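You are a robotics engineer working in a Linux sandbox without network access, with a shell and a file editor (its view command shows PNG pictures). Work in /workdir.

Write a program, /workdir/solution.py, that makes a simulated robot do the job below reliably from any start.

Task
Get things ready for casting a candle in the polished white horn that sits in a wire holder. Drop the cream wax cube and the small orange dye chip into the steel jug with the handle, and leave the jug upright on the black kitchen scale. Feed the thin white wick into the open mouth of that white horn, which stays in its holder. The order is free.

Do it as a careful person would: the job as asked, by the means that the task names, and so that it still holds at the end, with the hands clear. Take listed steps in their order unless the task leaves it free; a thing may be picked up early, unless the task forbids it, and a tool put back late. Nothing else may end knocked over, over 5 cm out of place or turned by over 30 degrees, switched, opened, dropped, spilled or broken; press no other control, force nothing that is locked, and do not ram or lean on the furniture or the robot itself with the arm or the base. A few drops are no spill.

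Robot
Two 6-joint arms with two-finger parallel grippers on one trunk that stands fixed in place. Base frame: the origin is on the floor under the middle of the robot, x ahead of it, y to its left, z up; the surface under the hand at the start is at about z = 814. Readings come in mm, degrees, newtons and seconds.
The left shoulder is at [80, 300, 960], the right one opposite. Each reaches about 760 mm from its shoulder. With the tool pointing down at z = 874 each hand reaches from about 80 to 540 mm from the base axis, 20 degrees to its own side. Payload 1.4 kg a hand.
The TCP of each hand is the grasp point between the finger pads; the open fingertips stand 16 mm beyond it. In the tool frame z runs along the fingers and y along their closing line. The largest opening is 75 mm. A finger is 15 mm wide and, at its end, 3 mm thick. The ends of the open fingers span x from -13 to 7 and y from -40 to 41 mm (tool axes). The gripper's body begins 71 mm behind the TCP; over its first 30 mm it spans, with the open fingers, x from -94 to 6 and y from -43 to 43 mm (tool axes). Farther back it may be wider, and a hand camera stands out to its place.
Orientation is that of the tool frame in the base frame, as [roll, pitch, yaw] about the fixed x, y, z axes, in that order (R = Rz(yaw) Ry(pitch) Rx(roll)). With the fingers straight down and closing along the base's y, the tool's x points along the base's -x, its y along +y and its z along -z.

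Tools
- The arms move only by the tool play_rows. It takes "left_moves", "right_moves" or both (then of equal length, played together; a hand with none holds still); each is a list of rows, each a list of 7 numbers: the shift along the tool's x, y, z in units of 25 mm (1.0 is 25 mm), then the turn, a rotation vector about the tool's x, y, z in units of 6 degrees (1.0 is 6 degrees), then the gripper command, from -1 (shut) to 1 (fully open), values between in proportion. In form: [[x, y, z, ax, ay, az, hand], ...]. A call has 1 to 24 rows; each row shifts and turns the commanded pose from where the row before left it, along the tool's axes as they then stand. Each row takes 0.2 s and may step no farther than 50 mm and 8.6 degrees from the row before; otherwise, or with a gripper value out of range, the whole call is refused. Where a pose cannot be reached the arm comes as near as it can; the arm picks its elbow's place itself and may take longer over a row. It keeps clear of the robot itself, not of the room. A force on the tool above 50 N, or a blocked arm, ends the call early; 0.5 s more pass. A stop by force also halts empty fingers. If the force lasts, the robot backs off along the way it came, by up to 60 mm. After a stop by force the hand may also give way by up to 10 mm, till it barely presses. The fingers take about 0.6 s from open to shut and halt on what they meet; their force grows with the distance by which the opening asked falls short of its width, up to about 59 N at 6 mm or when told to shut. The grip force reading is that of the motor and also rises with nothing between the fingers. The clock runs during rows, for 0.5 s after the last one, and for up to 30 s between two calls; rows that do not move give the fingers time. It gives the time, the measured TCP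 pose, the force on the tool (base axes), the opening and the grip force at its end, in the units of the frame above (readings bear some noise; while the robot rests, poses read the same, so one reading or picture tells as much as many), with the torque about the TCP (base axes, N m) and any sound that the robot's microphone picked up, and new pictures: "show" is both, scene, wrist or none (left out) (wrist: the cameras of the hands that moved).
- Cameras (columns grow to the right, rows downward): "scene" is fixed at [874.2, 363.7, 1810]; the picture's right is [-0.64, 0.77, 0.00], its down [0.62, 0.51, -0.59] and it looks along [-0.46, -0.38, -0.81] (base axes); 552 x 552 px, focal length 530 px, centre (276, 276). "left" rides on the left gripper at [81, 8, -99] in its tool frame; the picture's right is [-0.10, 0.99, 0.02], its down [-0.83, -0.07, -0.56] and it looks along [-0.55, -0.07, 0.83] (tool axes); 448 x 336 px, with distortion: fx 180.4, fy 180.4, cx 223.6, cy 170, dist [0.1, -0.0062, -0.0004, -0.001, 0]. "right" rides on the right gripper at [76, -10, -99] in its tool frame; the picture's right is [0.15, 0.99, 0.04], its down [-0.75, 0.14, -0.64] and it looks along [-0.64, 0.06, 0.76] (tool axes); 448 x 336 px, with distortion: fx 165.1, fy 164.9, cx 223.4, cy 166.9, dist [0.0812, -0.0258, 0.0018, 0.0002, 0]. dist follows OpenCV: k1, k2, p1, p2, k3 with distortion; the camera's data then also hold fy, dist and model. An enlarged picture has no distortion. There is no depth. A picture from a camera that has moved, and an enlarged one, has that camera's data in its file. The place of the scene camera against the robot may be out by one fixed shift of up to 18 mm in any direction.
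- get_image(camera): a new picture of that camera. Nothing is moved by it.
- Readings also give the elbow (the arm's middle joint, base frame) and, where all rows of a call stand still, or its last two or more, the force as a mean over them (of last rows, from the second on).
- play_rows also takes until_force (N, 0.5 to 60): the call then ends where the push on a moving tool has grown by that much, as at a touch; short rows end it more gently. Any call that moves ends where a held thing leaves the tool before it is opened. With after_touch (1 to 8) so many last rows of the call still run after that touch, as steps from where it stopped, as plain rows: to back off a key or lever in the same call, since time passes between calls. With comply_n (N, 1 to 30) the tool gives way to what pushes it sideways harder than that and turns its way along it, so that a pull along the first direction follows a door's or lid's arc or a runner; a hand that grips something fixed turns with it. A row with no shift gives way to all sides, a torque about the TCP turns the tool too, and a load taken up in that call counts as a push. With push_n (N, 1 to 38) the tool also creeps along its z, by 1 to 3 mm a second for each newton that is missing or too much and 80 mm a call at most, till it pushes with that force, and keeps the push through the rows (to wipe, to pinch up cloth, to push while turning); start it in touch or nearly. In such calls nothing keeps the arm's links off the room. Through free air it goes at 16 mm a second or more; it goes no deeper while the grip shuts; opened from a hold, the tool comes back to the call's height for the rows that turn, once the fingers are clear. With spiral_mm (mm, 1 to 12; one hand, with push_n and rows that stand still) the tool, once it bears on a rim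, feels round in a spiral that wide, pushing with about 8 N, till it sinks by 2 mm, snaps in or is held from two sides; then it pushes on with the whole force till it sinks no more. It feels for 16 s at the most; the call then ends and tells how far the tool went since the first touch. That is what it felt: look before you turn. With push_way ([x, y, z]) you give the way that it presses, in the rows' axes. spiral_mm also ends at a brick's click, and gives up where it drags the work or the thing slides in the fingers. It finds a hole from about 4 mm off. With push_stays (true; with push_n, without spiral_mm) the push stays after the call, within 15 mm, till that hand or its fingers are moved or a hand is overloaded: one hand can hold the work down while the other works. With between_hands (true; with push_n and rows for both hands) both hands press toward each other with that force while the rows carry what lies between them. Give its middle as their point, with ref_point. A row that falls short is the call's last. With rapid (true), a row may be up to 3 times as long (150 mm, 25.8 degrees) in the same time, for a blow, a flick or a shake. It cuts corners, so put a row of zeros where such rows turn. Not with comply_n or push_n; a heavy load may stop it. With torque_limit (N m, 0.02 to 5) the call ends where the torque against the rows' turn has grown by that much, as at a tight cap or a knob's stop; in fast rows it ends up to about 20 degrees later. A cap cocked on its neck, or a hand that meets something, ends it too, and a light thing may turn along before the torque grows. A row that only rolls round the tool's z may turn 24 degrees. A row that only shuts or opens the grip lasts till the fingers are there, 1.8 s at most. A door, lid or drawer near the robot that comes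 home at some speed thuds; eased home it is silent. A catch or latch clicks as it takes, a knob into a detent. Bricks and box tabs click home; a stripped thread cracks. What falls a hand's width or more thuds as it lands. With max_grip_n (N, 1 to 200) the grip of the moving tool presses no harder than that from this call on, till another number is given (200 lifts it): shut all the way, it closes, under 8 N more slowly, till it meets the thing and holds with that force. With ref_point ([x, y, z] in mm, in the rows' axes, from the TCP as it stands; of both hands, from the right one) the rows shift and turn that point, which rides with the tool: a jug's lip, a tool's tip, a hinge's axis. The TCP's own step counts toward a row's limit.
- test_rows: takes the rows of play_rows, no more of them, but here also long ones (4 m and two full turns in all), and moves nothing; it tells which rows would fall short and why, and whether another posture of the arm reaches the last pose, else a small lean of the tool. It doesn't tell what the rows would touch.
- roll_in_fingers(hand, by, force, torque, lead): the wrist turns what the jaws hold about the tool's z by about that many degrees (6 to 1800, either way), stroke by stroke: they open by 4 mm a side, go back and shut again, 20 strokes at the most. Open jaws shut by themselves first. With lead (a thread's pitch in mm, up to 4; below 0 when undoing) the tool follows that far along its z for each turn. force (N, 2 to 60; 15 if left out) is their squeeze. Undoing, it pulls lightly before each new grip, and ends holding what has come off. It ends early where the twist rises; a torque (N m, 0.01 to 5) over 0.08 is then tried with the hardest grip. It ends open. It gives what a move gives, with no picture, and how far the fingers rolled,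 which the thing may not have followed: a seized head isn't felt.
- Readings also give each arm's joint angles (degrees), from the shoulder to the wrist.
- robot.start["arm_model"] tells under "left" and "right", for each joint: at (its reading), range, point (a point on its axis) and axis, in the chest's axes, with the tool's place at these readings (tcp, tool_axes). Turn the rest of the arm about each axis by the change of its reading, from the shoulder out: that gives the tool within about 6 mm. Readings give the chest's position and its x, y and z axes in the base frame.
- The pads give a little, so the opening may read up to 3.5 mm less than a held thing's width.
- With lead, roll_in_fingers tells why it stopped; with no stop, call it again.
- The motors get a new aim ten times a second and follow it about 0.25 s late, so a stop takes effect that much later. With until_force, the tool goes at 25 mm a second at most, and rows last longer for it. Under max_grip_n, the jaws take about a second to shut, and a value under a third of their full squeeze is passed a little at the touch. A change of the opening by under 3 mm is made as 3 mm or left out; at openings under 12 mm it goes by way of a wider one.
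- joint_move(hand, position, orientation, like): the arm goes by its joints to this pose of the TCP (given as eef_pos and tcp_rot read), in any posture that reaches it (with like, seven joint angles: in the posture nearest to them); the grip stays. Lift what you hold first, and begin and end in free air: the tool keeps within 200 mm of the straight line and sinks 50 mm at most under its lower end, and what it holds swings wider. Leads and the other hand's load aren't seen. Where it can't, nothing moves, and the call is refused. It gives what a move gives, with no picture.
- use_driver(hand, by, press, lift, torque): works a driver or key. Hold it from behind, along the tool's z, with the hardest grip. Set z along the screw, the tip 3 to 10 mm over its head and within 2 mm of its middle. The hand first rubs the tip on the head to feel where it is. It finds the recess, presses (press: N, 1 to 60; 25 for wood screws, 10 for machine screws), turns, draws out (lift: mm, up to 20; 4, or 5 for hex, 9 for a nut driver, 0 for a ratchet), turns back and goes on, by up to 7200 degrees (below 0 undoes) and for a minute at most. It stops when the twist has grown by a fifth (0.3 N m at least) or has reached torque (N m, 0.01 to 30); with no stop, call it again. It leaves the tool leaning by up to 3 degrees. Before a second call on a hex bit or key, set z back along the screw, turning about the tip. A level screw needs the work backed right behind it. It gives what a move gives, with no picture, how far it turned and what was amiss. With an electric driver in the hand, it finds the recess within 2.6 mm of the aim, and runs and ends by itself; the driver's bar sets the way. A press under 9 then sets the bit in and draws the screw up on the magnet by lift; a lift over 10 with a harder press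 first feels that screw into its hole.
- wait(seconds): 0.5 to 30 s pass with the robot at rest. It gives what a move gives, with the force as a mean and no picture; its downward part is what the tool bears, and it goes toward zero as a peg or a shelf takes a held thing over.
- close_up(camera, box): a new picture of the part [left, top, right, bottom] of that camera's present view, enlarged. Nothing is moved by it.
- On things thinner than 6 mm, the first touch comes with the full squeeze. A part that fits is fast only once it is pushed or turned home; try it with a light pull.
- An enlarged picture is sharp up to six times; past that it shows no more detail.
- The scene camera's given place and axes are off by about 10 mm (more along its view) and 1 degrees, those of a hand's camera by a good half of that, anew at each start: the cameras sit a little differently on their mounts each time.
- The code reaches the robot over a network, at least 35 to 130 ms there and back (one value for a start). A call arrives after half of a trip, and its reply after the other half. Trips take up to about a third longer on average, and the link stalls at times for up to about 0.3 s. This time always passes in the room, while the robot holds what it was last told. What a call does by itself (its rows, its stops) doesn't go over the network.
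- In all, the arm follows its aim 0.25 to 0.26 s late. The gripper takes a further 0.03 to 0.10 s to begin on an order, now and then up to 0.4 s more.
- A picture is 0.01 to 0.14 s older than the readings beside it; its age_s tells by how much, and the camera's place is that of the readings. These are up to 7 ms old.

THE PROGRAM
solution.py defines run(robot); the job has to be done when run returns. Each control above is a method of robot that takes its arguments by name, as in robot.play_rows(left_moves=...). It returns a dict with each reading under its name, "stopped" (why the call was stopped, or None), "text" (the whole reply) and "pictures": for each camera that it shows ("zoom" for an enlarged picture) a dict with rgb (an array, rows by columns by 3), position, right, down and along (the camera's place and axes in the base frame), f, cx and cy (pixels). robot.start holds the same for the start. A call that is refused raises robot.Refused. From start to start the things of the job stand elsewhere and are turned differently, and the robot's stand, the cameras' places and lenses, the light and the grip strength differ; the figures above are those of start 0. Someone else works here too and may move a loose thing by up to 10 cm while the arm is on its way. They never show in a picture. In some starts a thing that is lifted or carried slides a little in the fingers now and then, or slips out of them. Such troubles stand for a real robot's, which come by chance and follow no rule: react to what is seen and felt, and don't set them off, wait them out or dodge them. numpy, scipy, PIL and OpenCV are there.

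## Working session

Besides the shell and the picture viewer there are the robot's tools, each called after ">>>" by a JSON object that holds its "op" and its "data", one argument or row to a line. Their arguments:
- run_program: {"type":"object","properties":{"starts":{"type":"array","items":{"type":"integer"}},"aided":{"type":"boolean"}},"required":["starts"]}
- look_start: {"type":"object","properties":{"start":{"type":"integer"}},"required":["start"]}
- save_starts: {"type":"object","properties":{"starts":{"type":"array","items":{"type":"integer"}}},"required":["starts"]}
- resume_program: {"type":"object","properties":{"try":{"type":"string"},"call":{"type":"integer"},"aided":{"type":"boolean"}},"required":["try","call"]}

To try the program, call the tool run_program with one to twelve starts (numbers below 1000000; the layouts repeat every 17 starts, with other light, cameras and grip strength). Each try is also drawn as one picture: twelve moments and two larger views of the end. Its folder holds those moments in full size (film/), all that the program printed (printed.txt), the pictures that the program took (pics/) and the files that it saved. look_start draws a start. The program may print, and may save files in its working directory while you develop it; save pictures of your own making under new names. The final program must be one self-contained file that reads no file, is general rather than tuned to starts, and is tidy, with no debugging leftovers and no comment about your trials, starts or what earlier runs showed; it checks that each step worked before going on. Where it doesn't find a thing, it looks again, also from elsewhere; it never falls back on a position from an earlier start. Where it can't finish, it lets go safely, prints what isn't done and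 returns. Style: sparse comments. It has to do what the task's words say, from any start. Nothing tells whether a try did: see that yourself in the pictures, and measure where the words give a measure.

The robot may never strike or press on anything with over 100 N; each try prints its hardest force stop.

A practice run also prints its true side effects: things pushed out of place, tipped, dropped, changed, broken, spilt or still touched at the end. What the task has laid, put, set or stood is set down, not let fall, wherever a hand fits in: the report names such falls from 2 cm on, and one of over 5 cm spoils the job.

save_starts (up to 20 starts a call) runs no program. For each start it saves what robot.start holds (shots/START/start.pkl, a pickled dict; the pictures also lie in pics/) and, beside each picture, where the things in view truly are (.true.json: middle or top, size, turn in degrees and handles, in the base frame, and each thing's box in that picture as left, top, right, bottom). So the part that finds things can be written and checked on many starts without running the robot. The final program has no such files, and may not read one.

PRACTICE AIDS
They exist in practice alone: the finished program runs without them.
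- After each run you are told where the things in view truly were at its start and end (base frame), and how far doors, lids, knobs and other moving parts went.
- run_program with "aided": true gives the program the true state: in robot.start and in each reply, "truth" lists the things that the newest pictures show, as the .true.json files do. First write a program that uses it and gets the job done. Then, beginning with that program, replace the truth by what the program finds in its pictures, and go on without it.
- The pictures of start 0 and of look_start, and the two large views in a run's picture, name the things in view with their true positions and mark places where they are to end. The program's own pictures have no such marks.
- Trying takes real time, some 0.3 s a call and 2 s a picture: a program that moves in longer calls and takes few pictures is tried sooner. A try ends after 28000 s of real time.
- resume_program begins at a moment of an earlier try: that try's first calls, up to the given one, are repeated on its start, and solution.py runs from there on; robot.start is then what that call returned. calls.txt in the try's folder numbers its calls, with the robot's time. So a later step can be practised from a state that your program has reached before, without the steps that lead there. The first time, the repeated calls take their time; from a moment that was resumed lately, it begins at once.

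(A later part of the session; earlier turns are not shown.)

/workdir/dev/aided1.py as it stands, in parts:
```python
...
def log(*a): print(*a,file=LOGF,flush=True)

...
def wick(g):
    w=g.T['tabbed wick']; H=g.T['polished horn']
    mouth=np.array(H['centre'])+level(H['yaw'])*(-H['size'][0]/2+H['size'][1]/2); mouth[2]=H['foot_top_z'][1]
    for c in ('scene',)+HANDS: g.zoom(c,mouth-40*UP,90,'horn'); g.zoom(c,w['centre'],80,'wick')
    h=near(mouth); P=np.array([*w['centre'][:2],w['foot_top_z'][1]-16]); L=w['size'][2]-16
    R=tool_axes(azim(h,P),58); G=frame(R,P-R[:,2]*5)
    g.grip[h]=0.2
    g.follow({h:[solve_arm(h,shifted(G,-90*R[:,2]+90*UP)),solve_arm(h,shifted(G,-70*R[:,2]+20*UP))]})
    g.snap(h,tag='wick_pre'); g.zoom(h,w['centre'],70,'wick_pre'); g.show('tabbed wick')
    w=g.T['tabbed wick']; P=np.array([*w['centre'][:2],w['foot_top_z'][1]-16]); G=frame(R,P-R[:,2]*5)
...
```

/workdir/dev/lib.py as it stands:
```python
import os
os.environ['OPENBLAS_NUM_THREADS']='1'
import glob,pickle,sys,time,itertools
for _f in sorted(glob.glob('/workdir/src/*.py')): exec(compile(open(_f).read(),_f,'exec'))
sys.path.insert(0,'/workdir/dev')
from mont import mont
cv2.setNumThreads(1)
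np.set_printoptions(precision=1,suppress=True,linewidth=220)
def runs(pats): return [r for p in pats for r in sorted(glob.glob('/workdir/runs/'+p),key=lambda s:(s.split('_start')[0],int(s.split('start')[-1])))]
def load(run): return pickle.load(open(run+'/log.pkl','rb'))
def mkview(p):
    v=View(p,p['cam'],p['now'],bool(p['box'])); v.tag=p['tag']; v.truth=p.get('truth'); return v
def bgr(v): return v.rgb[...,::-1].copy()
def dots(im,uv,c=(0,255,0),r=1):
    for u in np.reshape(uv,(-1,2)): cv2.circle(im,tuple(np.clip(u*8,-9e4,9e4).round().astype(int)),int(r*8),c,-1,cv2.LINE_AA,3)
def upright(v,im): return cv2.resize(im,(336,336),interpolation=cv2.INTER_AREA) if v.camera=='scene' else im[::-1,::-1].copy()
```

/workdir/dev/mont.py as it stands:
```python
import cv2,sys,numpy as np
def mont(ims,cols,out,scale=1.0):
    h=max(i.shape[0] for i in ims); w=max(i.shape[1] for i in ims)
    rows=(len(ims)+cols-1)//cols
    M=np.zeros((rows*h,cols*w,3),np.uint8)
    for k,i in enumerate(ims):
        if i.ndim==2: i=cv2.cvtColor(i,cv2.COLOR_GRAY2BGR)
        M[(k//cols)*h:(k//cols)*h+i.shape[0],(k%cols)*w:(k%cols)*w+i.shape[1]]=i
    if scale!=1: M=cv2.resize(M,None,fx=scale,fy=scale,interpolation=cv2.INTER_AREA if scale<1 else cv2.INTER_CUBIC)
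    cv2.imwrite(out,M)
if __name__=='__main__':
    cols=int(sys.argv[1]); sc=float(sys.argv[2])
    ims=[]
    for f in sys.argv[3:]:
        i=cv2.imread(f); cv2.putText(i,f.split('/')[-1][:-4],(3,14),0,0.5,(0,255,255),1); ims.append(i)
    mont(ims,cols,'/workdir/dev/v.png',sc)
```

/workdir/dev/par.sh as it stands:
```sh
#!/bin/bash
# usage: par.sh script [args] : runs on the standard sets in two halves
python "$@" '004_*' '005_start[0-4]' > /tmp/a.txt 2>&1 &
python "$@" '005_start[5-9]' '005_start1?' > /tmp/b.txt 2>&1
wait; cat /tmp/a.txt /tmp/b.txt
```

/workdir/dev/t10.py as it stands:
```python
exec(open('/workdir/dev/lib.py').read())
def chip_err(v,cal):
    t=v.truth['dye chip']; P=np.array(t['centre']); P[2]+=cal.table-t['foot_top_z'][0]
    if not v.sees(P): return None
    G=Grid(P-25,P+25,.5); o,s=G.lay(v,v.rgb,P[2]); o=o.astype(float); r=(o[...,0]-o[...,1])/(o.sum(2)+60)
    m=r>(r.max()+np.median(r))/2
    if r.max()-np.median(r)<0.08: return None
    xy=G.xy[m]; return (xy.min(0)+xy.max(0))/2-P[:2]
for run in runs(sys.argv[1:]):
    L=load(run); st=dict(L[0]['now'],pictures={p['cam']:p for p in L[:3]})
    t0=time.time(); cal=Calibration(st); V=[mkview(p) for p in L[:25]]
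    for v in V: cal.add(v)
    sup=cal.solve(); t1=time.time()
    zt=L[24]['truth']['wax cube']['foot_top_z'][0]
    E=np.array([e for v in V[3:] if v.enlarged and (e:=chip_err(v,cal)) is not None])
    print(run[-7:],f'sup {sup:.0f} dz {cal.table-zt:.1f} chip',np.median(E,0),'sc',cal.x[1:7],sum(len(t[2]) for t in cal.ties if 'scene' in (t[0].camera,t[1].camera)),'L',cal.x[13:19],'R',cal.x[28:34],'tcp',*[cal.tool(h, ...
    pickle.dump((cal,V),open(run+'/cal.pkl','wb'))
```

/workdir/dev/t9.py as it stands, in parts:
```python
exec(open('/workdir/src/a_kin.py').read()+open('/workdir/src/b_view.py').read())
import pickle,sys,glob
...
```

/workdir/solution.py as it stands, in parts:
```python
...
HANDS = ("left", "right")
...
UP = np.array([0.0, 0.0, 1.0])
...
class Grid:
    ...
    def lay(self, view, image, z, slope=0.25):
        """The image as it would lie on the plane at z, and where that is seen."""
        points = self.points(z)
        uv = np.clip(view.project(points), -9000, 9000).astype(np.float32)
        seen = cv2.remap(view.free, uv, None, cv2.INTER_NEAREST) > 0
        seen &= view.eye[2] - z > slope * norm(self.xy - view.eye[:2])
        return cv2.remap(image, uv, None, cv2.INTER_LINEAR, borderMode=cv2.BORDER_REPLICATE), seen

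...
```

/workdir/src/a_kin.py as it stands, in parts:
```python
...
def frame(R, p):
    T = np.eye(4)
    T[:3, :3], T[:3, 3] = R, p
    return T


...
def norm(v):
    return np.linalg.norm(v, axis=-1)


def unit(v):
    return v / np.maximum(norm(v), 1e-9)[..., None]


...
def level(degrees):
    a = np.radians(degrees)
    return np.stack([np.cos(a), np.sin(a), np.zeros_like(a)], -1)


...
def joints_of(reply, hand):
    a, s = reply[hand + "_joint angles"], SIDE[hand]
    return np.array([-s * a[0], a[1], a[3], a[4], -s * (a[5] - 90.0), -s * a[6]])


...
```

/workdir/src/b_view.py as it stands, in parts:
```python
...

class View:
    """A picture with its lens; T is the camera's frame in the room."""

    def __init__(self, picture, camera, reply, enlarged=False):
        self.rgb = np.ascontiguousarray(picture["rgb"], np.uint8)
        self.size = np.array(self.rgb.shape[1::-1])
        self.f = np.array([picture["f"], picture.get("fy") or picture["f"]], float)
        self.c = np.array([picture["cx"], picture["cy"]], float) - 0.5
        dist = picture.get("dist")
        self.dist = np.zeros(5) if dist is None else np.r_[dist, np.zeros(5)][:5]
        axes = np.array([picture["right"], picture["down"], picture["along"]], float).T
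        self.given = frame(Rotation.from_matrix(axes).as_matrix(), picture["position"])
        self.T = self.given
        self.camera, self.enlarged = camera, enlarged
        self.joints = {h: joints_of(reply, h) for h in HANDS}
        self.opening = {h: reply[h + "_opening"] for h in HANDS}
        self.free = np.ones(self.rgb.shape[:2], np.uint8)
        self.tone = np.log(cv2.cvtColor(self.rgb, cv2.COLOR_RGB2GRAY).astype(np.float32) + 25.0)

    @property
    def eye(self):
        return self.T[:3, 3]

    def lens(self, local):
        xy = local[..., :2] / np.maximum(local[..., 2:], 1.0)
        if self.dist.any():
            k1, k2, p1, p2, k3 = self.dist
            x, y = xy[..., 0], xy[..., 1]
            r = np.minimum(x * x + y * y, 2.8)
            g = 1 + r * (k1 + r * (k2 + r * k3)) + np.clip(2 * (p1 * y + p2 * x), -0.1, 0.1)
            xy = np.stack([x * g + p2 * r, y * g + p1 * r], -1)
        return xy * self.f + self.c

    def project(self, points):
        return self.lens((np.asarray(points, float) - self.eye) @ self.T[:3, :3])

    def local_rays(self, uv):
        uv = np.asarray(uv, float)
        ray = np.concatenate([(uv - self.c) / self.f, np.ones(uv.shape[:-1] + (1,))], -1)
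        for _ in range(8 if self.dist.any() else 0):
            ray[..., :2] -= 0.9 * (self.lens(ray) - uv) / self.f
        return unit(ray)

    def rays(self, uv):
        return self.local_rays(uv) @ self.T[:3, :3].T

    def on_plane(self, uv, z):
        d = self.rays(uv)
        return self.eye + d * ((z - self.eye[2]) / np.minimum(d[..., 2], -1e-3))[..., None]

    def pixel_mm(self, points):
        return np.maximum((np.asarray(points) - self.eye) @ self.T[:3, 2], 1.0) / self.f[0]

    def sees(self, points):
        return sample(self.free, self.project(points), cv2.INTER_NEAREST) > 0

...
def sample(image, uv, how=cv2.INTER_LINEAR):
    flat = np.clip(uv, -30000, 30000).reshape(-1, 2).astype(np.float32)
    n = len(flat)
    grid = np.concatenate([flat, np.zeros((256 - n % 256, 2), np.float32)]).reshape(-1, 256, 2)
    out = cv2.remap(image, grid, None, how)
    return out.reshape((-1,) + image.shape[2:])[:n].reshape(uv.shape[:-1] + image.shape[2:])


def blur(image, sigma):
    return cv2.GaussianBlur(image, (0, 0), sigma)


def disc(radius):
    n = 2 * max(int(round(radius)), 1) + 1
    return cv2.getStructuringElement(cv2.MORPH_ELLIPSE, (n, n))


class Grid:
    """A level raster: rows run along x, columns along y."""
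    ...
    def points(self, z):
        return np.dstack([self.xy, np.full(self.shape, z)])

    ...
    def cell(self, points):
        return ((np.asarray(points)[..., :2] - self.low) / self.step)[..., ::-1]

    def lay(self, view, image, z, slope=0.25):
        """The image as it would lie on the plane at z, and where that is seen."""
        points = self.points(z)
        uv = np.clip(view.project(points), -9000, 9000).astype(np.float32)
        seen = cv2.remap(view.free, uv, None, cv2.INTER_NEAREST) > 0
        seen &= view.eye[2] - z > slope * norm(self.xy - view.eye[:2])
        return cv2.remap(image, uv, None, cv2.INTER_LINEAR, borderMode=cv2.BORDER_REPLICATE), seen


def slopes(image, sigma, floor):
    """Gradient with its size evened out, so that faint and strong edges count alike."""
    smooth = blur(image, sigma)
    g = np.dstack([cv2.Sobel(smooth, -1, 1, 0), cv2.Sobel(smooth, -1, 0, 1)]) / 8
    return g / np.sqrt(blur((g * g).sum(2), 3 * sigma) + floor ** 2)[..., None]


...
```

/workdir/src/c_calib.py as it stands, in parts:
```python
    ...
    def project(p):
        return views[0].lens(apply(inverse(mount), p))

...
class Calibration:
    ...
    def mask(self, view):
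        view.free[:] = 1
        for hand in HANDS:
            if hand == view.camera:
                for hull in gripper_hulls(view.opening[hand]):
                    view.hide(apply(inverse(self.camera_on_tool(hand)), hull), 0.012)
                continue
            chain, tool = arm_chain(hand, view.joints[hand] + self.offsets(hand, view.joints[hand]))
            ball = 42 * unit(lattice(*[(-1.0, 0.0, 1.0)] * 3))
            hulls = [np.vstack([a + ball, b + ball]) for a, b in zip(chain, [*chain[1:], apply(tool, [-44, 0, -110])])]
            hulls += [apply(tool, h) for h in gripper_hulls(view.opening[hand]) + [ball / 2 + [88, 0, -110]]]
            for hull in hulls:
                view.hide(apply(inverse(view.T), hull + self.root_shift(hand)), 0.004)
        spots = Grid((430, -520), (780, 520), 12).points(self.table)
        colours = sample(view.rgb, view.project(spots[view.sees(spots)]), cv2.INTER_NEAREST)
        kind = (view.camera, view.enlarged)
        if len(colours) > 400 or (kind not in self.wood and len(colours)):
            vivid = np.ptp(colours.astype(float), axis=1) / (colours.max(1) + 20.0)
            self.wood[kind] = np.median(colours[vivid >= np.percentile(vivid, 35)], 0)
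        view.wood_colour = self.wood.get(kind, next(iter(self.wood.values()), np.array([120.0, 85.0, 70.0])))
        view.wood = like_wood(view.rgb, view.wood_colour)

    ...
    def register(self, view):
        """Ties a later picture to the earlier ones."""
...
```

View /workdir/dev/v.png

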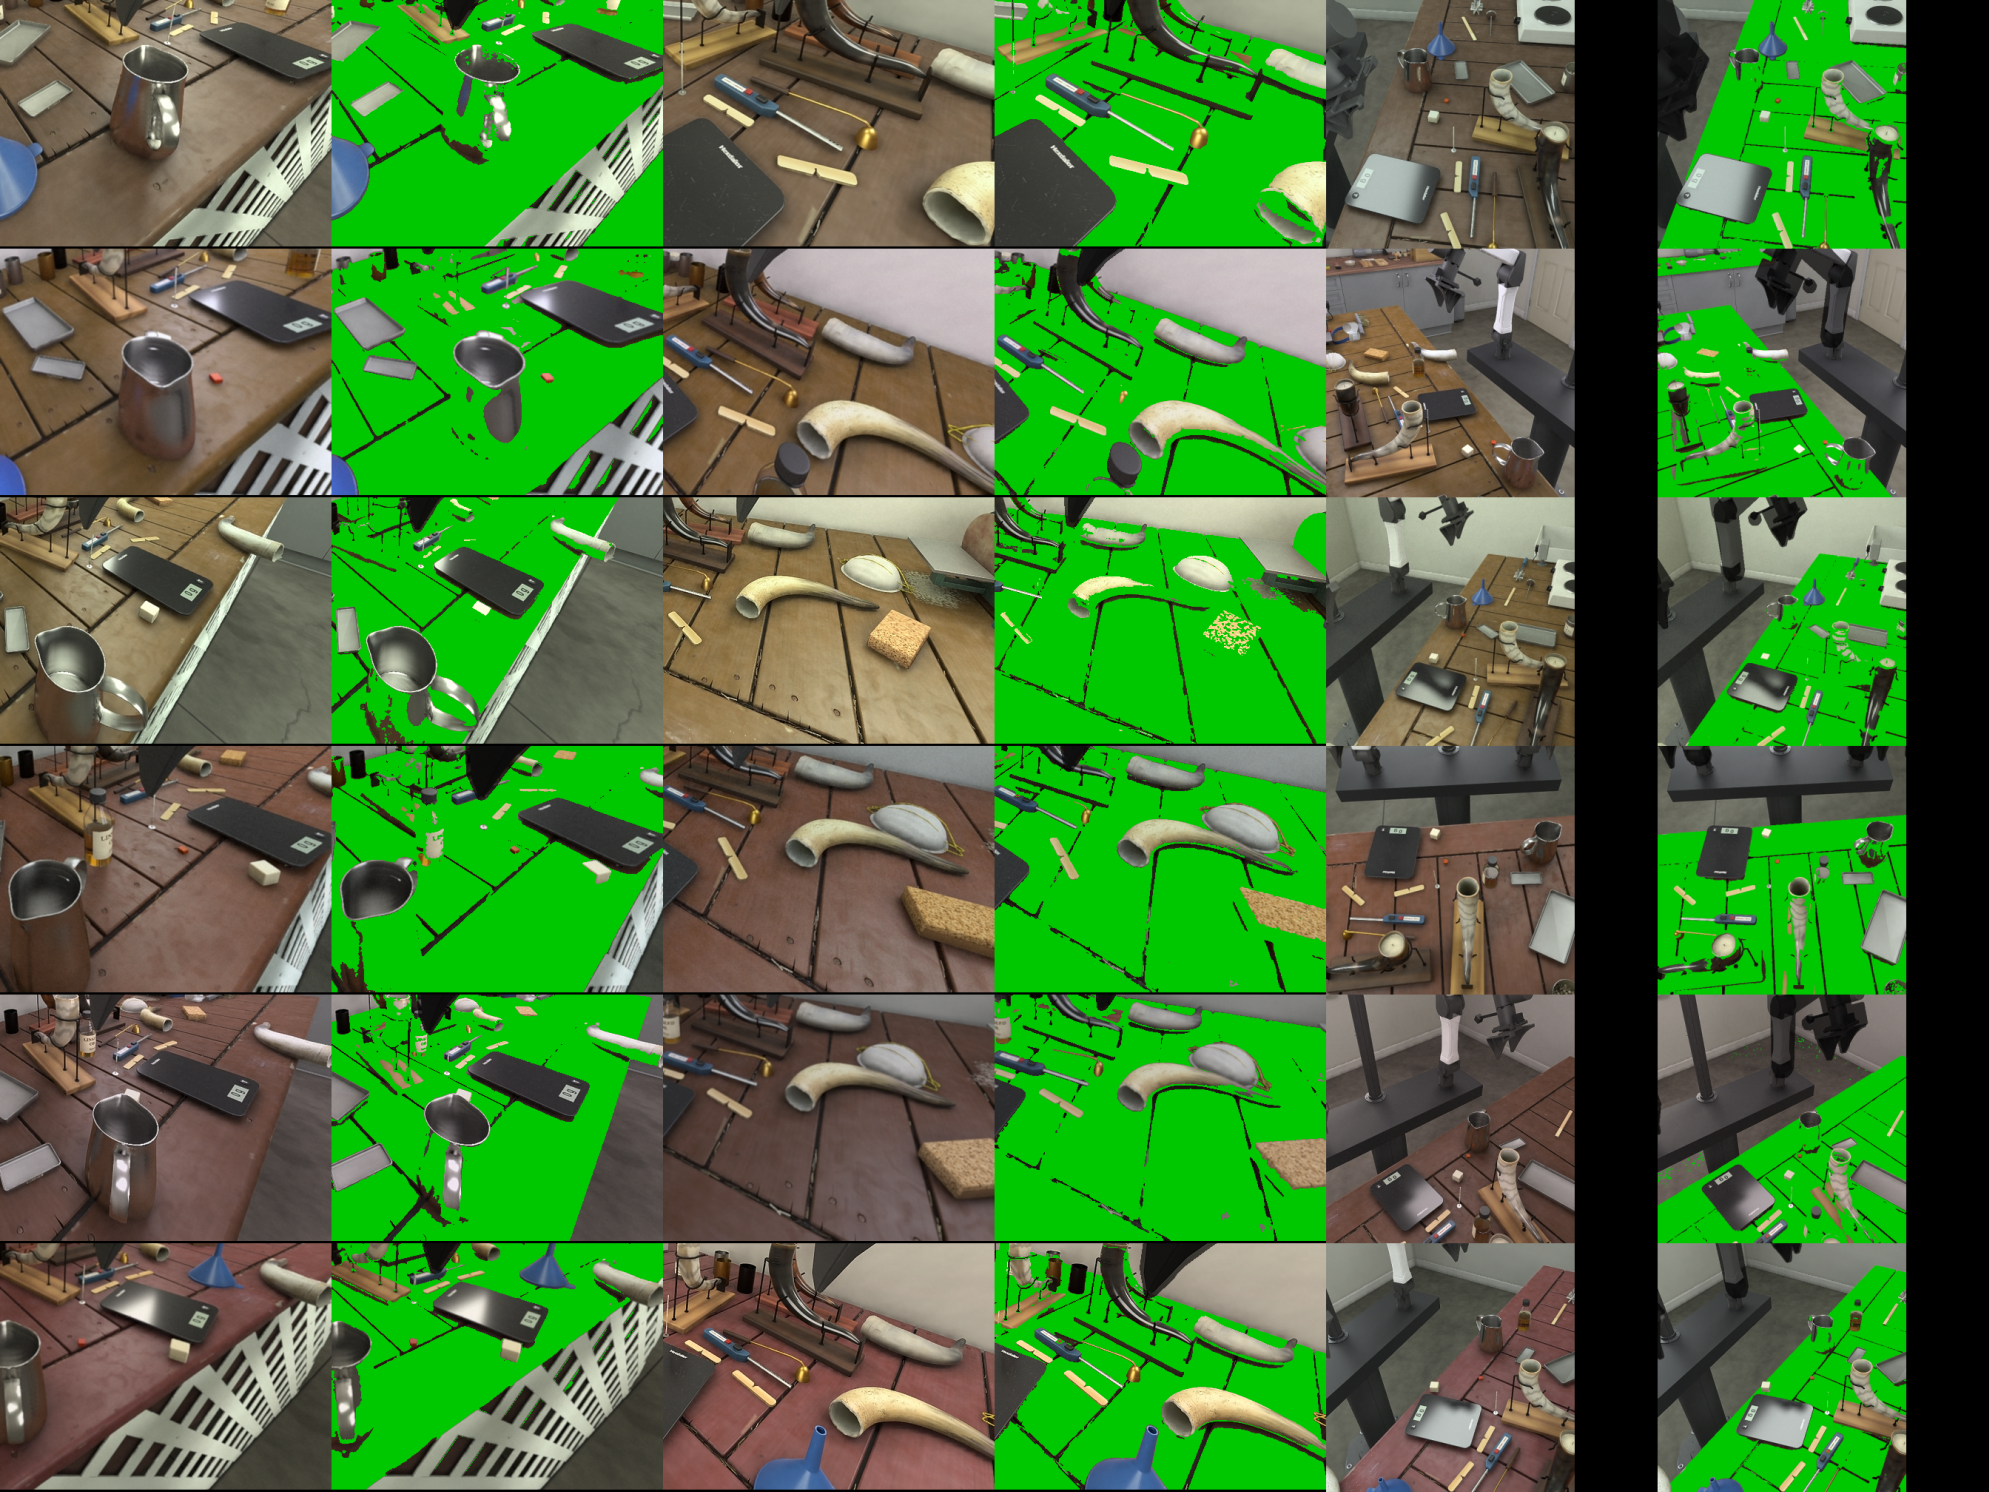

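```bash
cd /workdir && cat > dev/t14.py <<'E'
exec(open('/workdir/dev/lib.py').read())
import warnings; warnings.simplefilter('ignore')
def layers(stances,grid,z):
    out=[]
    for s in stances:
        layer=np.full(grid.shape+(3,),np.nan,np.float32)
        for v in sorted(s.views,key=lambda v:v.f[0]):
            im=np.dstack([np.log(blur(v.rgb.astype(np.float32),max(v.f[0]/330,.3) if v.camera!='scene' else v.f[0]/900)+12),v.wood.astype(np.float32)])
            o,seen=grid.lay(v,im,z,0.22); w=(o[...,3]>.5)&seen
            if w.sum()<50: continue
            c=o[...,:3]-np.median(o[w][:,:3],0)
            layer[seen]=c[seen]
        out.append(layer)
    return np.array(out)
def ground(stances,grid,z):
    Ls=layers(stances,grid,z); seen=np.isfinite(Ls[...,0])
    for it in range(2):
        M=np.nanmedian(Ls,0)
        for L in Ls:
            d=np.nan_to_num(L-M,nan=9); w=(norm(d)<(.5,.3)[it]).astype(np.float32)
            L-=blur(d*w[...,None],18)/(blur(w,18)+.02)[...,None]
    M=np.nanmedian(Ls,0); d=Ls-M; lum=d.mean(-1); e=np.hypot(lum/.2,norm(d-lum[...,None])/.1)
    same=e<1; good=(same.sum(0)>=3)&(same.sum(0)>=.4*seen.sum(0))
    return M,same&good,seen,good
ims=[]
for run in runs(sys.argv[1:]):
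    cal,V=pickle.load(open(run+'/cal.pkl','rb')); t0=time.time()
    G=Grid((200,-1100),(1300,1100),4.); S=[s for s in cal.stances if s.T[2,3]>cal.table+230]
    M,same,seen,good=ground(S,G,cal.table)
    W=Grid(WORK_LOW,WORK_HIGH,6.); Hh=np.zeros(W.shape); 
    tab=cv2.morphologyEx((good&(norm(np.nan_to_num(M))<.5)).astype(np.uint8),cv2.MORPH_OPEN,disc(4))
    for h in range(12,260,6):
        P=W.points(cal.table+h); n=0;f=0
        for s,a,b in zip(S,same,seen):
            e=s.T[:3,3]; uv=G.cell(e+(P-e)*(e[2]-cal.table)/(e[2]-cal.table-h)); w=2 if s.camera=='scene' else 1
            code=sample((a*1+b).astype(np.uint8),uv,cv2.INTER_NEAREST); n=n+w*(code>0); f=f+w*(code==2)
        occ=((n>=4)&(f<=.2*n)).astype(np.uint8); occ=cv2.morphologyEx(occ,cv2.MORPH_OPEN,np.ones((2,2)))
        Hh[occ>0]=h
    print(time.time()-t0)
    W2=Grid(WORK_LOW,WORK_HIGH,2.); m=np.clip(np.exp(np.nan_to_num(sample(M,G.cell(W2.xy)),nan=-3))*[130,95,80],0,255).astype(np.uint8)[...,::-1]
    hm=cv2.resize(cv2.applyColorMap(np.clip(Hh,0,255).astype(np.uint8),cv2.COLORMAP_TURBO),m.shape[1::-1],interpolation=0)
    ims+=[m[::-1,::-1],hm[::-1,::-1],(sample((same[0]*127+seen[0]*127).astype(np.uint8),G.cell(W2.xy)))[::-1,::-1]]
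mont(ims,3,'dev/v.png',0.9)
E
python dev/t14.py '005_start[1289]' 005_start11
```

```text
1.3180725574493408
1.1785001754760742
1.1912379264831543
1.1656334400177002
1.1614489555358887
```

View /workdir/dev/v.png

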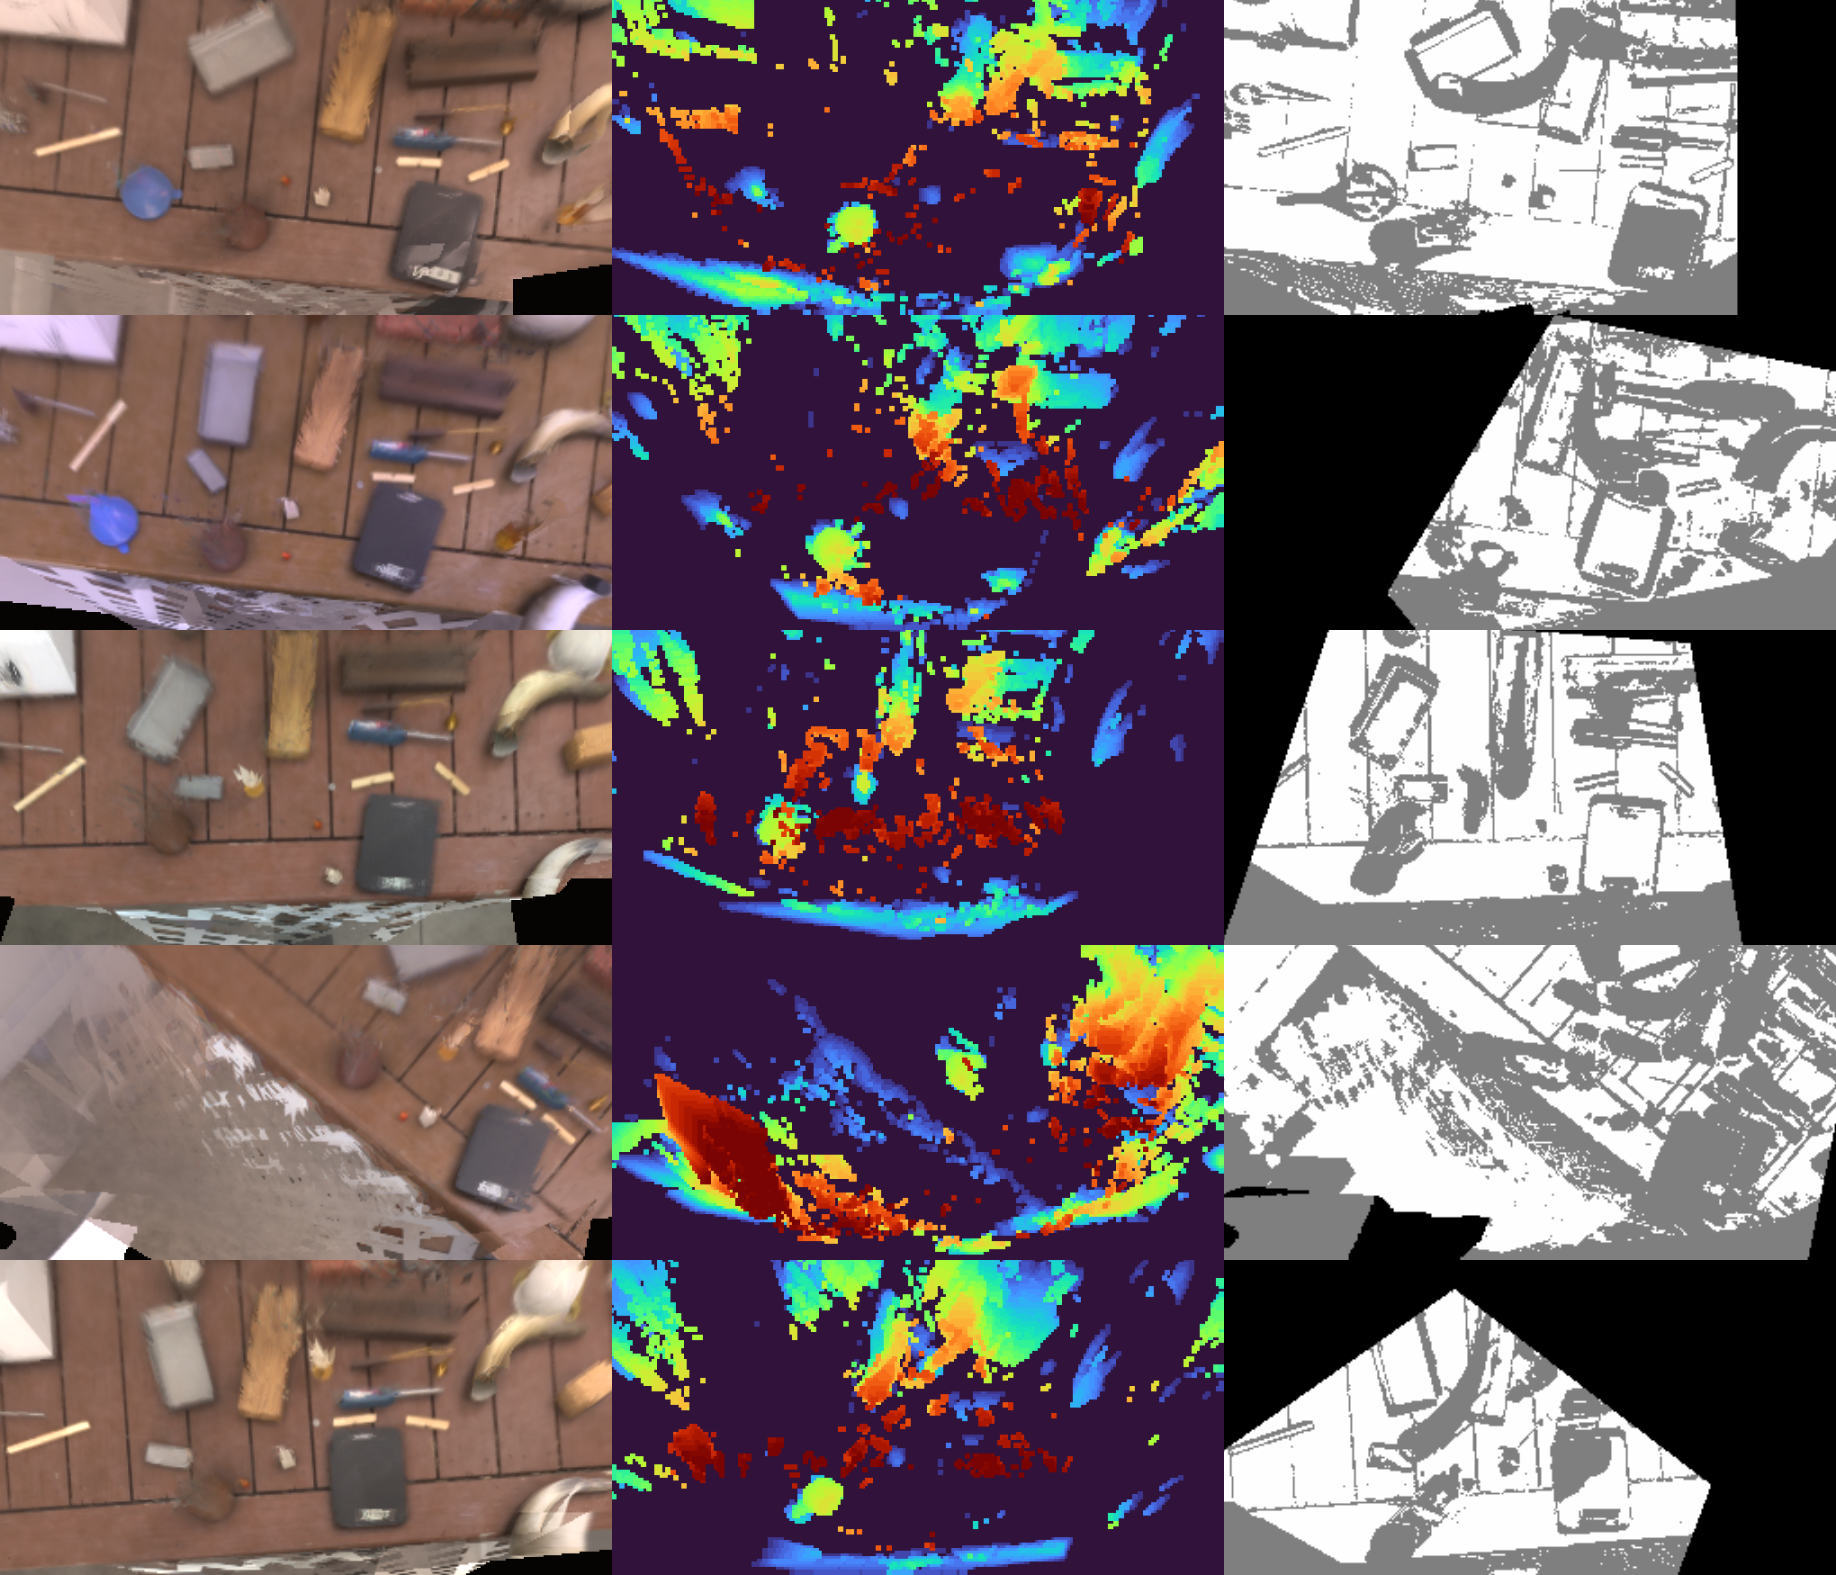

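```bash
cd /workdir && cat >> dev/lib.py <<'E'
def true_jug(T):
    J=T['big wax jug']; c=np.array(J['centre'])-level(J['yaw'])*(J['size'][0]-J['size'][1])/2; c[2]=J['foot_top_z'][1]
    return c,J['yaw'],J['size'][2]
def true_mouth(T):
    H=T['polished horn']; m=np.array(H['centre'])+level(H['yaw'])*(-H['size'][0]/2+H['size'][1]/2); m[2]=H['foot_top_z'][1]
    return m,H['yaw']
def later(cal,L,rx,reg=True):
    import re; out=[]
    for p in L[25:]:
        if re.fullmatch(rx,p['tag']):
            v=mkview(p); cal.add(v); out.append(v)
            if reg and v.camera!='scene' and v.stance.sheet is None: cal.register(v)
    return out
E
cat > dev/t15.py <<'E'
exec(open('/workdir/dev/lib.py').read())
ims=[]
def cut(v,o,a,b,n=130):
    u=np.arange(-n,n,n/180); P=o+u[None,:,None]*a-u[:,None,None]*b
    im=sample(bgr(v),v.project(P),cv2.INTER_CUBIC)
    for k in np.arange(-120,121,20): 
        for l in np.arange(-120,121,20): dots(im,np.array([180+k*180/n,180+l*180/n]),(0,255,0) if k or l else (0,0,255),0.7)
    return im
for run in runs(sys.argv[1:]):
    cal,V=pickle.load(open(run+'/cal.pkl','rb')); L=load(run)
    W=later(cal,L,'jug|horn|jug_pre'); T=W[4].truth; c,y,h=true_jug(T); m,my=true_mouth(T)
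    sc=[v for v in W if v.camera=='scene']
    ims.append(cut(sc[1],c,level(y),level(y+90),110))
    ims.append(cut(W[4],c,level(y),level(y+90),110))
    side=max([v for v in V[3:]+W[3:6] if v.enlarged and v.sees(c-60*UP) and v.sees(c+90*level(y)-30*UP)],key=lambda v:abs(unit(v.eye-c)@level(y+90)))
    ims.append(cut(side,c-60*UP,level(y),UP,110))
    ims.append(cut(sc[0],m,level(my),level(my+90),60))
    ims.append(cut(sc[0],m-60*UP,level(my),UP,110)); print(h,T['polished horn']['size'])
mont(ims,5,'dev/v.png',1)
E
python dev/t15.py '005_start[125]' 004_start7
```

```text
128.0 [227.0, 56.0, 186.0]
123.0 [218.0, 54.0, 178.0]
122.0 [216.0, 53.0, 176.0]
126.0 [222.0, 55.0, 182.0]
```

View /workdir/dev/v.png

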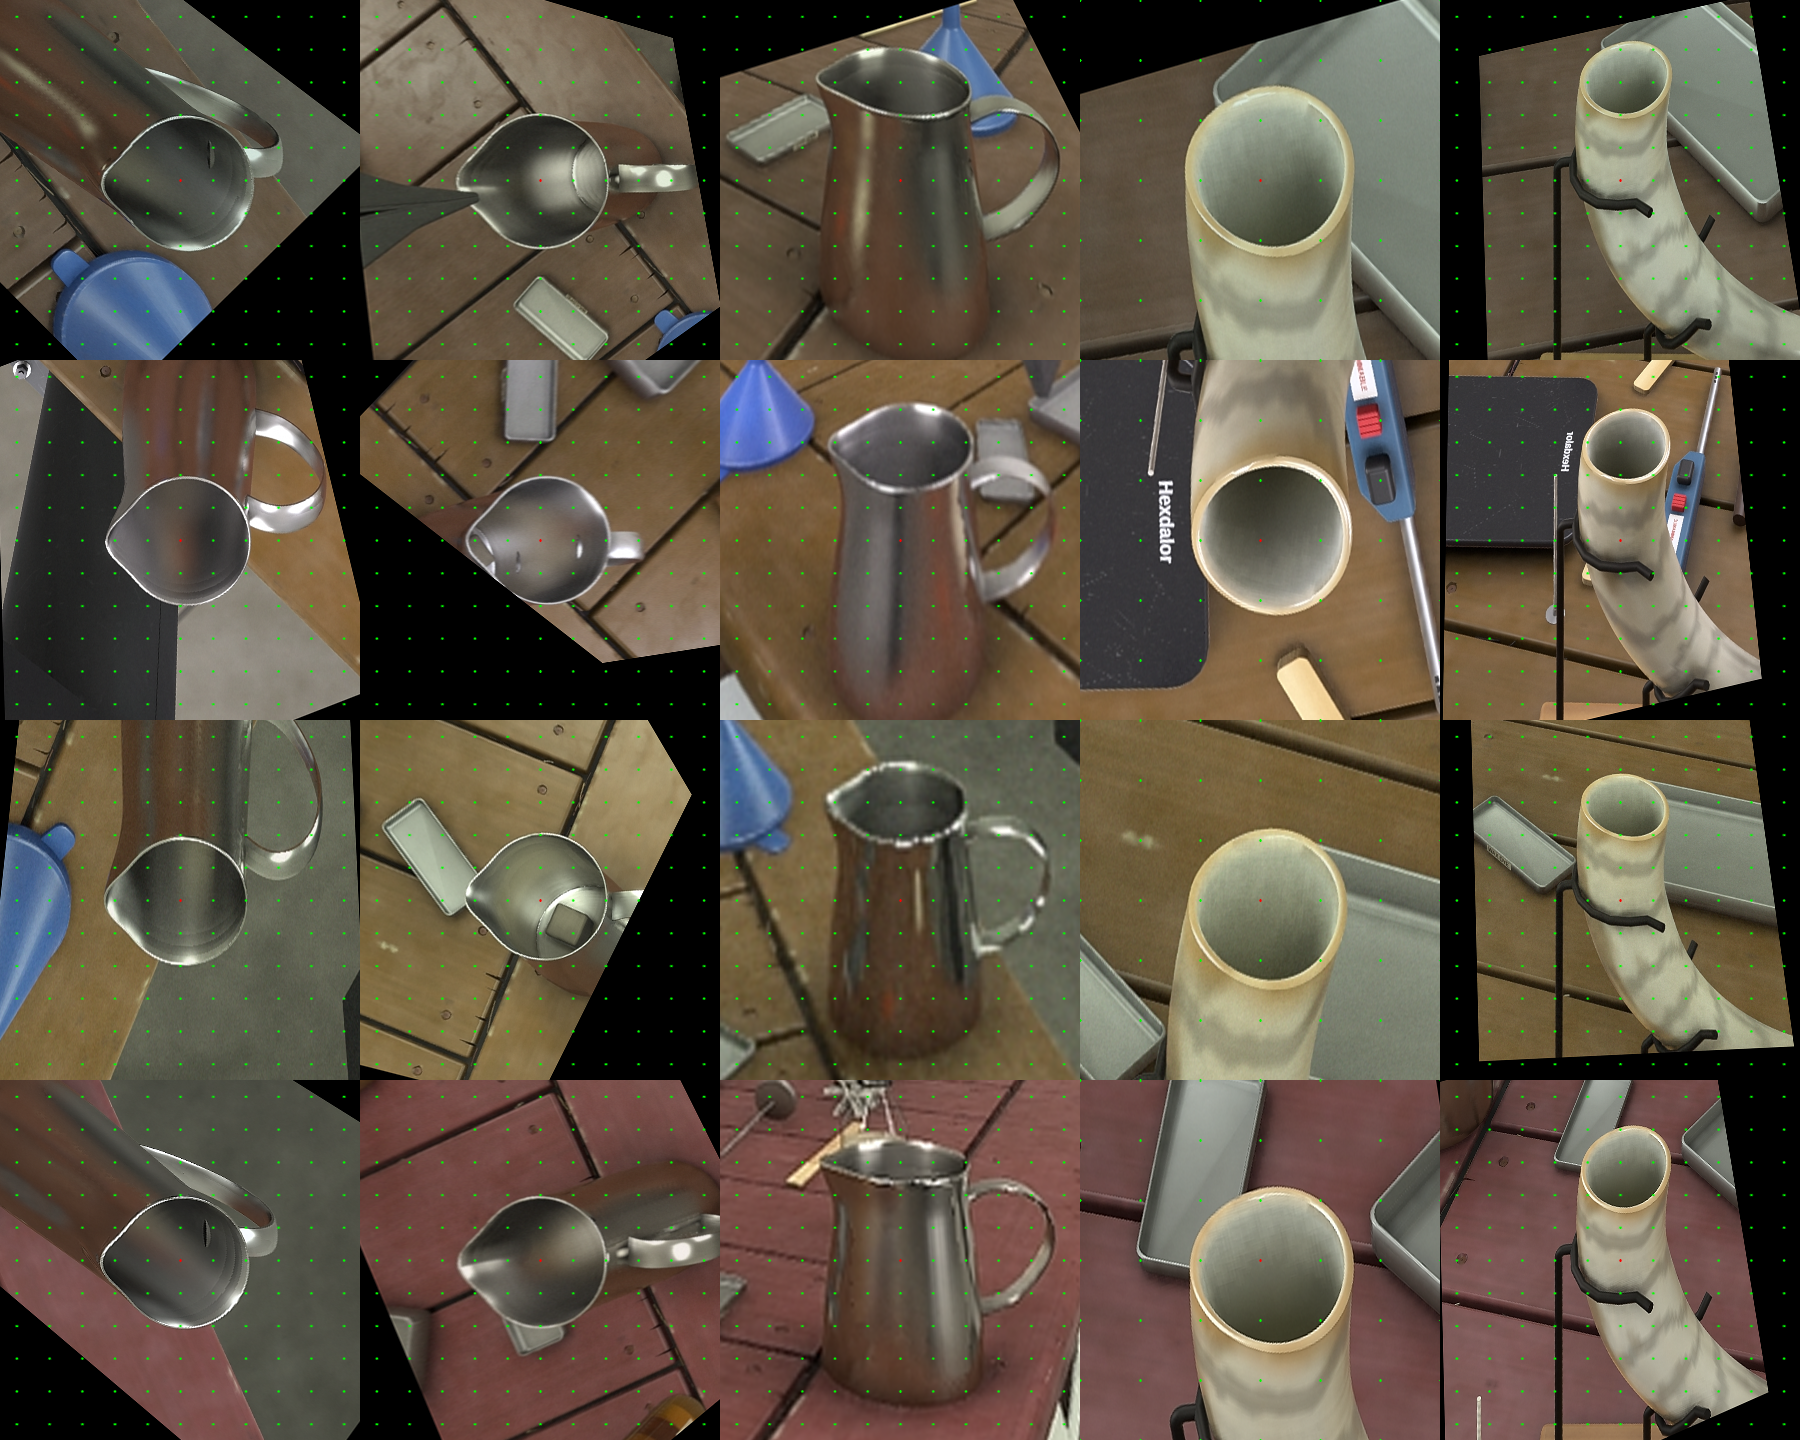

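```bash
cd /workdir && python - <<'E'
s=open('src/b_view.py').read()
a=s.index('class View:'); b=s.index('    def on_plane')
s=s[:a]+'''class View:
    """A picture freed of distortion; T is the camera's frame in the room."""

    def __init__(self, picture, camera, reply, enlarged=False):
        self.rgb = np.ascontiguousarray(picture["rgb"], np.uint8)
        self.size = np.array(self.rgb.shape[1::-1])
        self.f = float(picture["f"])
        self.c = np.array([picture["cx"], picture["cy"]], float) - 0.5
        self.K = np.array([[self.f, 0, self.c[0]], [0, self.f, self.c[1]], [0, 0, 1]])
        self.inside = np.ones(self.rgb.shape[:2], np.uint8)
        if picture.get("dist") is not None and np.any(picture["dist"]):
            raw = self.K.copy()
            raw[1, 1] = picture.get("fy") or self.f
            where = cv2.initUndistortRectifyMap(raw, np.array(picture["dist"], float), None, self.K,
                                                self.rgb.shape[1::-1], cv2.CV_32FC1)
            self.rgb = cv2.remap(self.rgb, *where, cv2.INTER_CUBIC, borderMode=cv2.BORDER_REPLICATE)
            self.inside = cv2.remap(self.inside, *where, cv2.INTER_NEAREST)
        axes = np.array([picture["right"], picture["down"], picture["along"]], float).T
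        self.T = self.given = frame(Rotation.from_matrix(axes).as_matrix(), picture["position"])
        self.camera, self.enlarged = camera, enlarged
        self.joints = {h: joints_of(reply, h) for h in HANDS}
        self.opening = {h: reply[h + "_opening"] for h in HANDS}
        self.free = self.inside.copy()

    @property
    def eye(self):
        return self.T[:3, 3]

    @property
    def tone(self):
        return np.log(cv2.cvtColor(self.rgb, cv2.COLOR_RGB2GRAY).astype(np.float32) + 25.0)

    def against_wood(self, mix=None):
        """Log colour relative to the table's, or a mix of its three channels."""
        colour = np.log((self.rgb + np.float32(12)) / (self.wood_colour + 12).astype(np.float32))
        return colour if mix is None else colour @ np.float32(mix)

    def lens(self, local):
        return local[..., :2] / np.maximum(local[..., 2:], 1.0) * self.f + self.c

    def project(self, points):
        return self.lens((np.asarray(points, float) - self.eye) @ self.T[:3, :3])

    def rays(self, uv):
        uv = (np.asarray(uv, float) - self.c) / self.f
        return unit(np.concatenate([uv, np.ones_like(uv[..., :1])], -1)) @ self.T[:3, :3].T

'''+s[b:]
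s=s.replace('self.f[0]','self.f')
a=s.index('        points = self.points(z)\n        uv = np.clip'); b=s.index('def slopes')
s=s[:a]+'''        plane = np.array([[0, self.step, 0], [self.step, 0, 0], np.r_[self.low, z] - view.eye]).T
        warp = (view.K @ view.T[:3, :3].T @ plane, self.shape[::-1])
        seen = cv2.warpPerspective(view.free, *warp, flags=cv2.WARP_INVERSE_MAP | cv2.INTER_NEAREST) > 0
        x, y, drop = self.xy[:, :1, 0] - view.eye[0], self.xy[:1, :, 1] - view.eye[1], view.eye[2] - z
        seen &= x * view.T[0, 2] > drop * view.T[2, 2] - y * view.T[1, 2]
        seen &= x * x < (max(drop, 0) / slope) ** 2 - y * y
        return cv2.warpPerspective(image, *warp, flags=cv2.WARP_INVERSE_MAP | cv2.INTER_LINEAR,
                                   borderMode=cv2.BORDER_REPLICATE), seen


'''+s[b:]
open('src/b_view.py','w').write(s)
s=open('src/c_calib.py').read().replace('.f[0]','.f').replace('view.free[:] = 1','view.free = view.inside.copy()')
open('src/c_calib.py','w').write(s)
E
dev/par.sh dev/t10.py | cut -c1-95
cat > dev/t16.py <<'E'
exec(open('/workdir/dev/lib.py').read())
np.set_printoptions(precision=2)
for run in runs(sys.argv[1:]):
    cal,V=pickle.load(open(run+'/cal.pkl','rb')); T=V[24].truth
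    def col(P):
        c=[sample(v.against_wood(),v.project(P)) for v in V[3:] if v.enlarged and v.sees(P)]
        return np.median(c,0) if c else None
    g=lambda n:np.array(T[n]['centre']) if n in T else np.zeros(3)
    print(run[-7:],'wood',V[22].wood_colour,'chip',col(g('dye chip')),'slide',col(g('lighter safety slide')),'cube',col(g('wax cube')+12*UP),col(g('wax cube')-5*UP),'horn',col(true_mouth(T)[0]-35*UP),'pan',col(np.array(T['kitchen scale pan']['top'])))
E
dev/par.sh dev/t16.py
```

```text
_start7 sup 724 dz -0.0 chip [0.1 0.4] sc [ 4.2 -2.   3.8  0.  -1.3  0.2] 260 L [-0.3  0.4 -1. 
start13 sup 602 dz 1.4 chip [0.9 0. ] sc [-3.4 10.5  5.8 -0.3  0.6 -0.1] 240 L [ 0.   0.4 -0.5 
_start0 sup 715 dz 0.5 chip [ 0.  -0.5] sc [-4.9  4.9  5.3 -0.2 -0.7 -0.6] 277 L [ 0.1  0.  -0.
_start1 sup 534 dz 1.0 chip [ 0.5 -0.1] sc [ 0.4  5.6 14.  -1.5  0.6  0.3] 214 L [ 0.2  0.3 -0.
_start2 sup 452 dz -1.5 chip [ 1.8 -1.8] sc [ 6.1  4.7 -4.3  0.7  0.5 -0.5] 151 L [ 0.3  0.2 -0
_start3 sup 784 dz 0.3 chip [0.4 0.2] sc [-0.1  5.6  0.4  0.3 -0.2 -0.3] 264 L [-0.3  0.6 -0.7 
_start4 sup 459 dz 0.4 chip [-0.2 -1. ] sc [ 5.   6.7 -1.1  0.3  0.8 -0.1] 202 L [ 0.2  0.3 -0.
_start5 sup 641 dz 0.2 chip [ 0.  -0.5] sc [ 3.3  0.7 -7.8  0.6 -0.1  0.5] 195 L [ 0.   0.5  0.
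_start6 sup 486 dz 1.3 chip [-0.5  0.5] sc [-5.3  9.5 -0.4  0.3  0.5  0.1] 237 L [-0.4  0.3 -0.
_start8 sup 411 dz -2.1 chip [ 1.  -0.4] sc [ 5.1 11.5  1.9 -0.2  0.5 -0.1] 170 L [ 0.3  0.2 -0
_start9 sup 288 dz 0.5 chip [0.9 1.6] sc [0. 0. 0. 0. 0. 0.] 0 L [ 0.5 -0.1 -0.  -1.8  2.1  4. 
start10 sup 509 dz -0.0 chip [-0.2 -1. ] sc [ 0.  14.  -3.2  0.6  1.3 -0.1] 161 L [ 0.4  0.2 -0
start11 sup 631 dz 1.0 chip [ 0.5 -1. ] sc [-5.6 -3.3 10.5  0.7  0.1 -0.8] 227 L [ 0.5  0.2  0.
start15 sup 842 dz 1.0 chip [ 0.1 -0.4] sc [-0.6  4.8 10.4 -0.6  0.1  0.6] 328 L [ 0.2  0.4 -0.
_start7 wood [115.  78.  75.] chip [ 0.4   0.05 -0.2 ] slide [0.12 0.13 0.14] cube [0.66 1.02 0.91] [0.51 0.82 0.69] horn [0.39 0.73 0.64] pan [-0.55 -0.14 -0.13]
start13 wood [120.   88.5  64. ] chip [ 0.58  0.14 -0.29] slide [ 0.4  -0.17 -0.01] cube [0.78 1.   1.19] [0.7  0.96 1.08] horn [0.3  0.45 0.59] pan [-0.41 -0.18  0.11]
_start0 wood [120.  96.  83.] chip [ 0.53 -0.04 -0.23] slide [ 0.5  -0.25  0.02] cube [0.7  0.9  0.94] [0.43 0.59 0.58] horn [-0.34 -0.2  -0.27] pan [-0.45 -0.24 -0.12]
_start1 wood [91. 80. 63.] chip [ 0.5   0.08 -0.28] slide [ 0.46 -0.1   0.03] cube [0.73 0.92 1.  ] [0.54 0.7  0.69] horn [0.55 0.68 0.75] pan [-0.43 -0.24 -0.07]
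_start2 wood [120.  95.  63.] chip [ 0.6   0.03 -0.04] slide [ 0.5  -0.19  0.23] cube [0.73 0.94 1.28] [0.63 0.8  1.09] horn [0.34 0.5  0.72] pan [-0.51 -0.29  0.11]
_start3 wood [95. 75. 57.] chip [ 0.75  0.21 -0.32] slide [0.69 0.05 0.06] cube [0.91 1.09 1.21] [0.75 0.9  0.96] horn [0.32 0.4  0.39] pan [-0.31 -0.12  0.1 ]
_start4 wood [96. 67. 53.] chip [ 0.68  0.15 -0.17] slide [ 0.58 -0.06 -0.18] cube [0.85 1.06 1.02] [0.52 0.69 0.61] horn [0.37 0.49 0.46] pan [-0.41 -0.24 -0.13]
_start5 wood [113.  94.  60.] chip [ 0.33 -0.17 -0.28] slide [0.32 0.38 0.57] cube [0.68 0.83 1.09] [0.56 0.69 0.87] horn [0.13 0.21 0.31] pan [-0.67 -0.49 -0.21]
_start6 wood [94. 68. 66.] chip [ 0.56  0.1  -0.13] slide [ 0.46 -0.12  0.02] cube [0.72 0.97 0.95] [0.65 0.87 0.82] horn [0.32 0.51 0.38] pan [-0.4  -0.14 -0.09]
_start8 wood [114.  83.  67.] chip [ 0.51  0.11 -0.38] slide [ 0.39 -0.14 -0.01] cube [0.75 1.06 1.13] [0.74 1.02 1.08] horn [-1.15 -0.9  -1.03] pan [-0.55 -0.21 -0.03]
_start9 wood [86. 75. 67.] chip [ 0.6   0.03 -0.16] slide [ 0.47 -0.14  0.18] cube [0.79 1.01 1.18] [0.49 0.67 0.76] horn [0.46 0.61 0.71] pan [-0.23 -0.    0.25]
start10 wood [108.  79.  71.] chip [ 0.66  0.17 -0.62] slide [ 0.57 -0.03 -0.04] cube [0.81 1.06 1.04] [0.62 0.83 0.7 ] horn [0.29 0.43 0.21] pan [-0.48 -0.22 -0.19]
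start11 wood [92. 65. 57.] chip [ 0.48  0.06 -0.28] slide [0.55 0.05 0.17] cube [0.8  1.03 1.07] [0.62 0.82 0.87] horn [0.59 0.76 0.76] pan [-0.42 -0.17 -0.02]
start15 wood [110.  71.  66.] chip [ 0.54  0.08 -0.49] slide [ 0.38 -0.17 -0.12] cube [0.71 1.   0.91] [0.7  0.97 0.87] horn None pan [-0.58 -0.25 -0.23]
```

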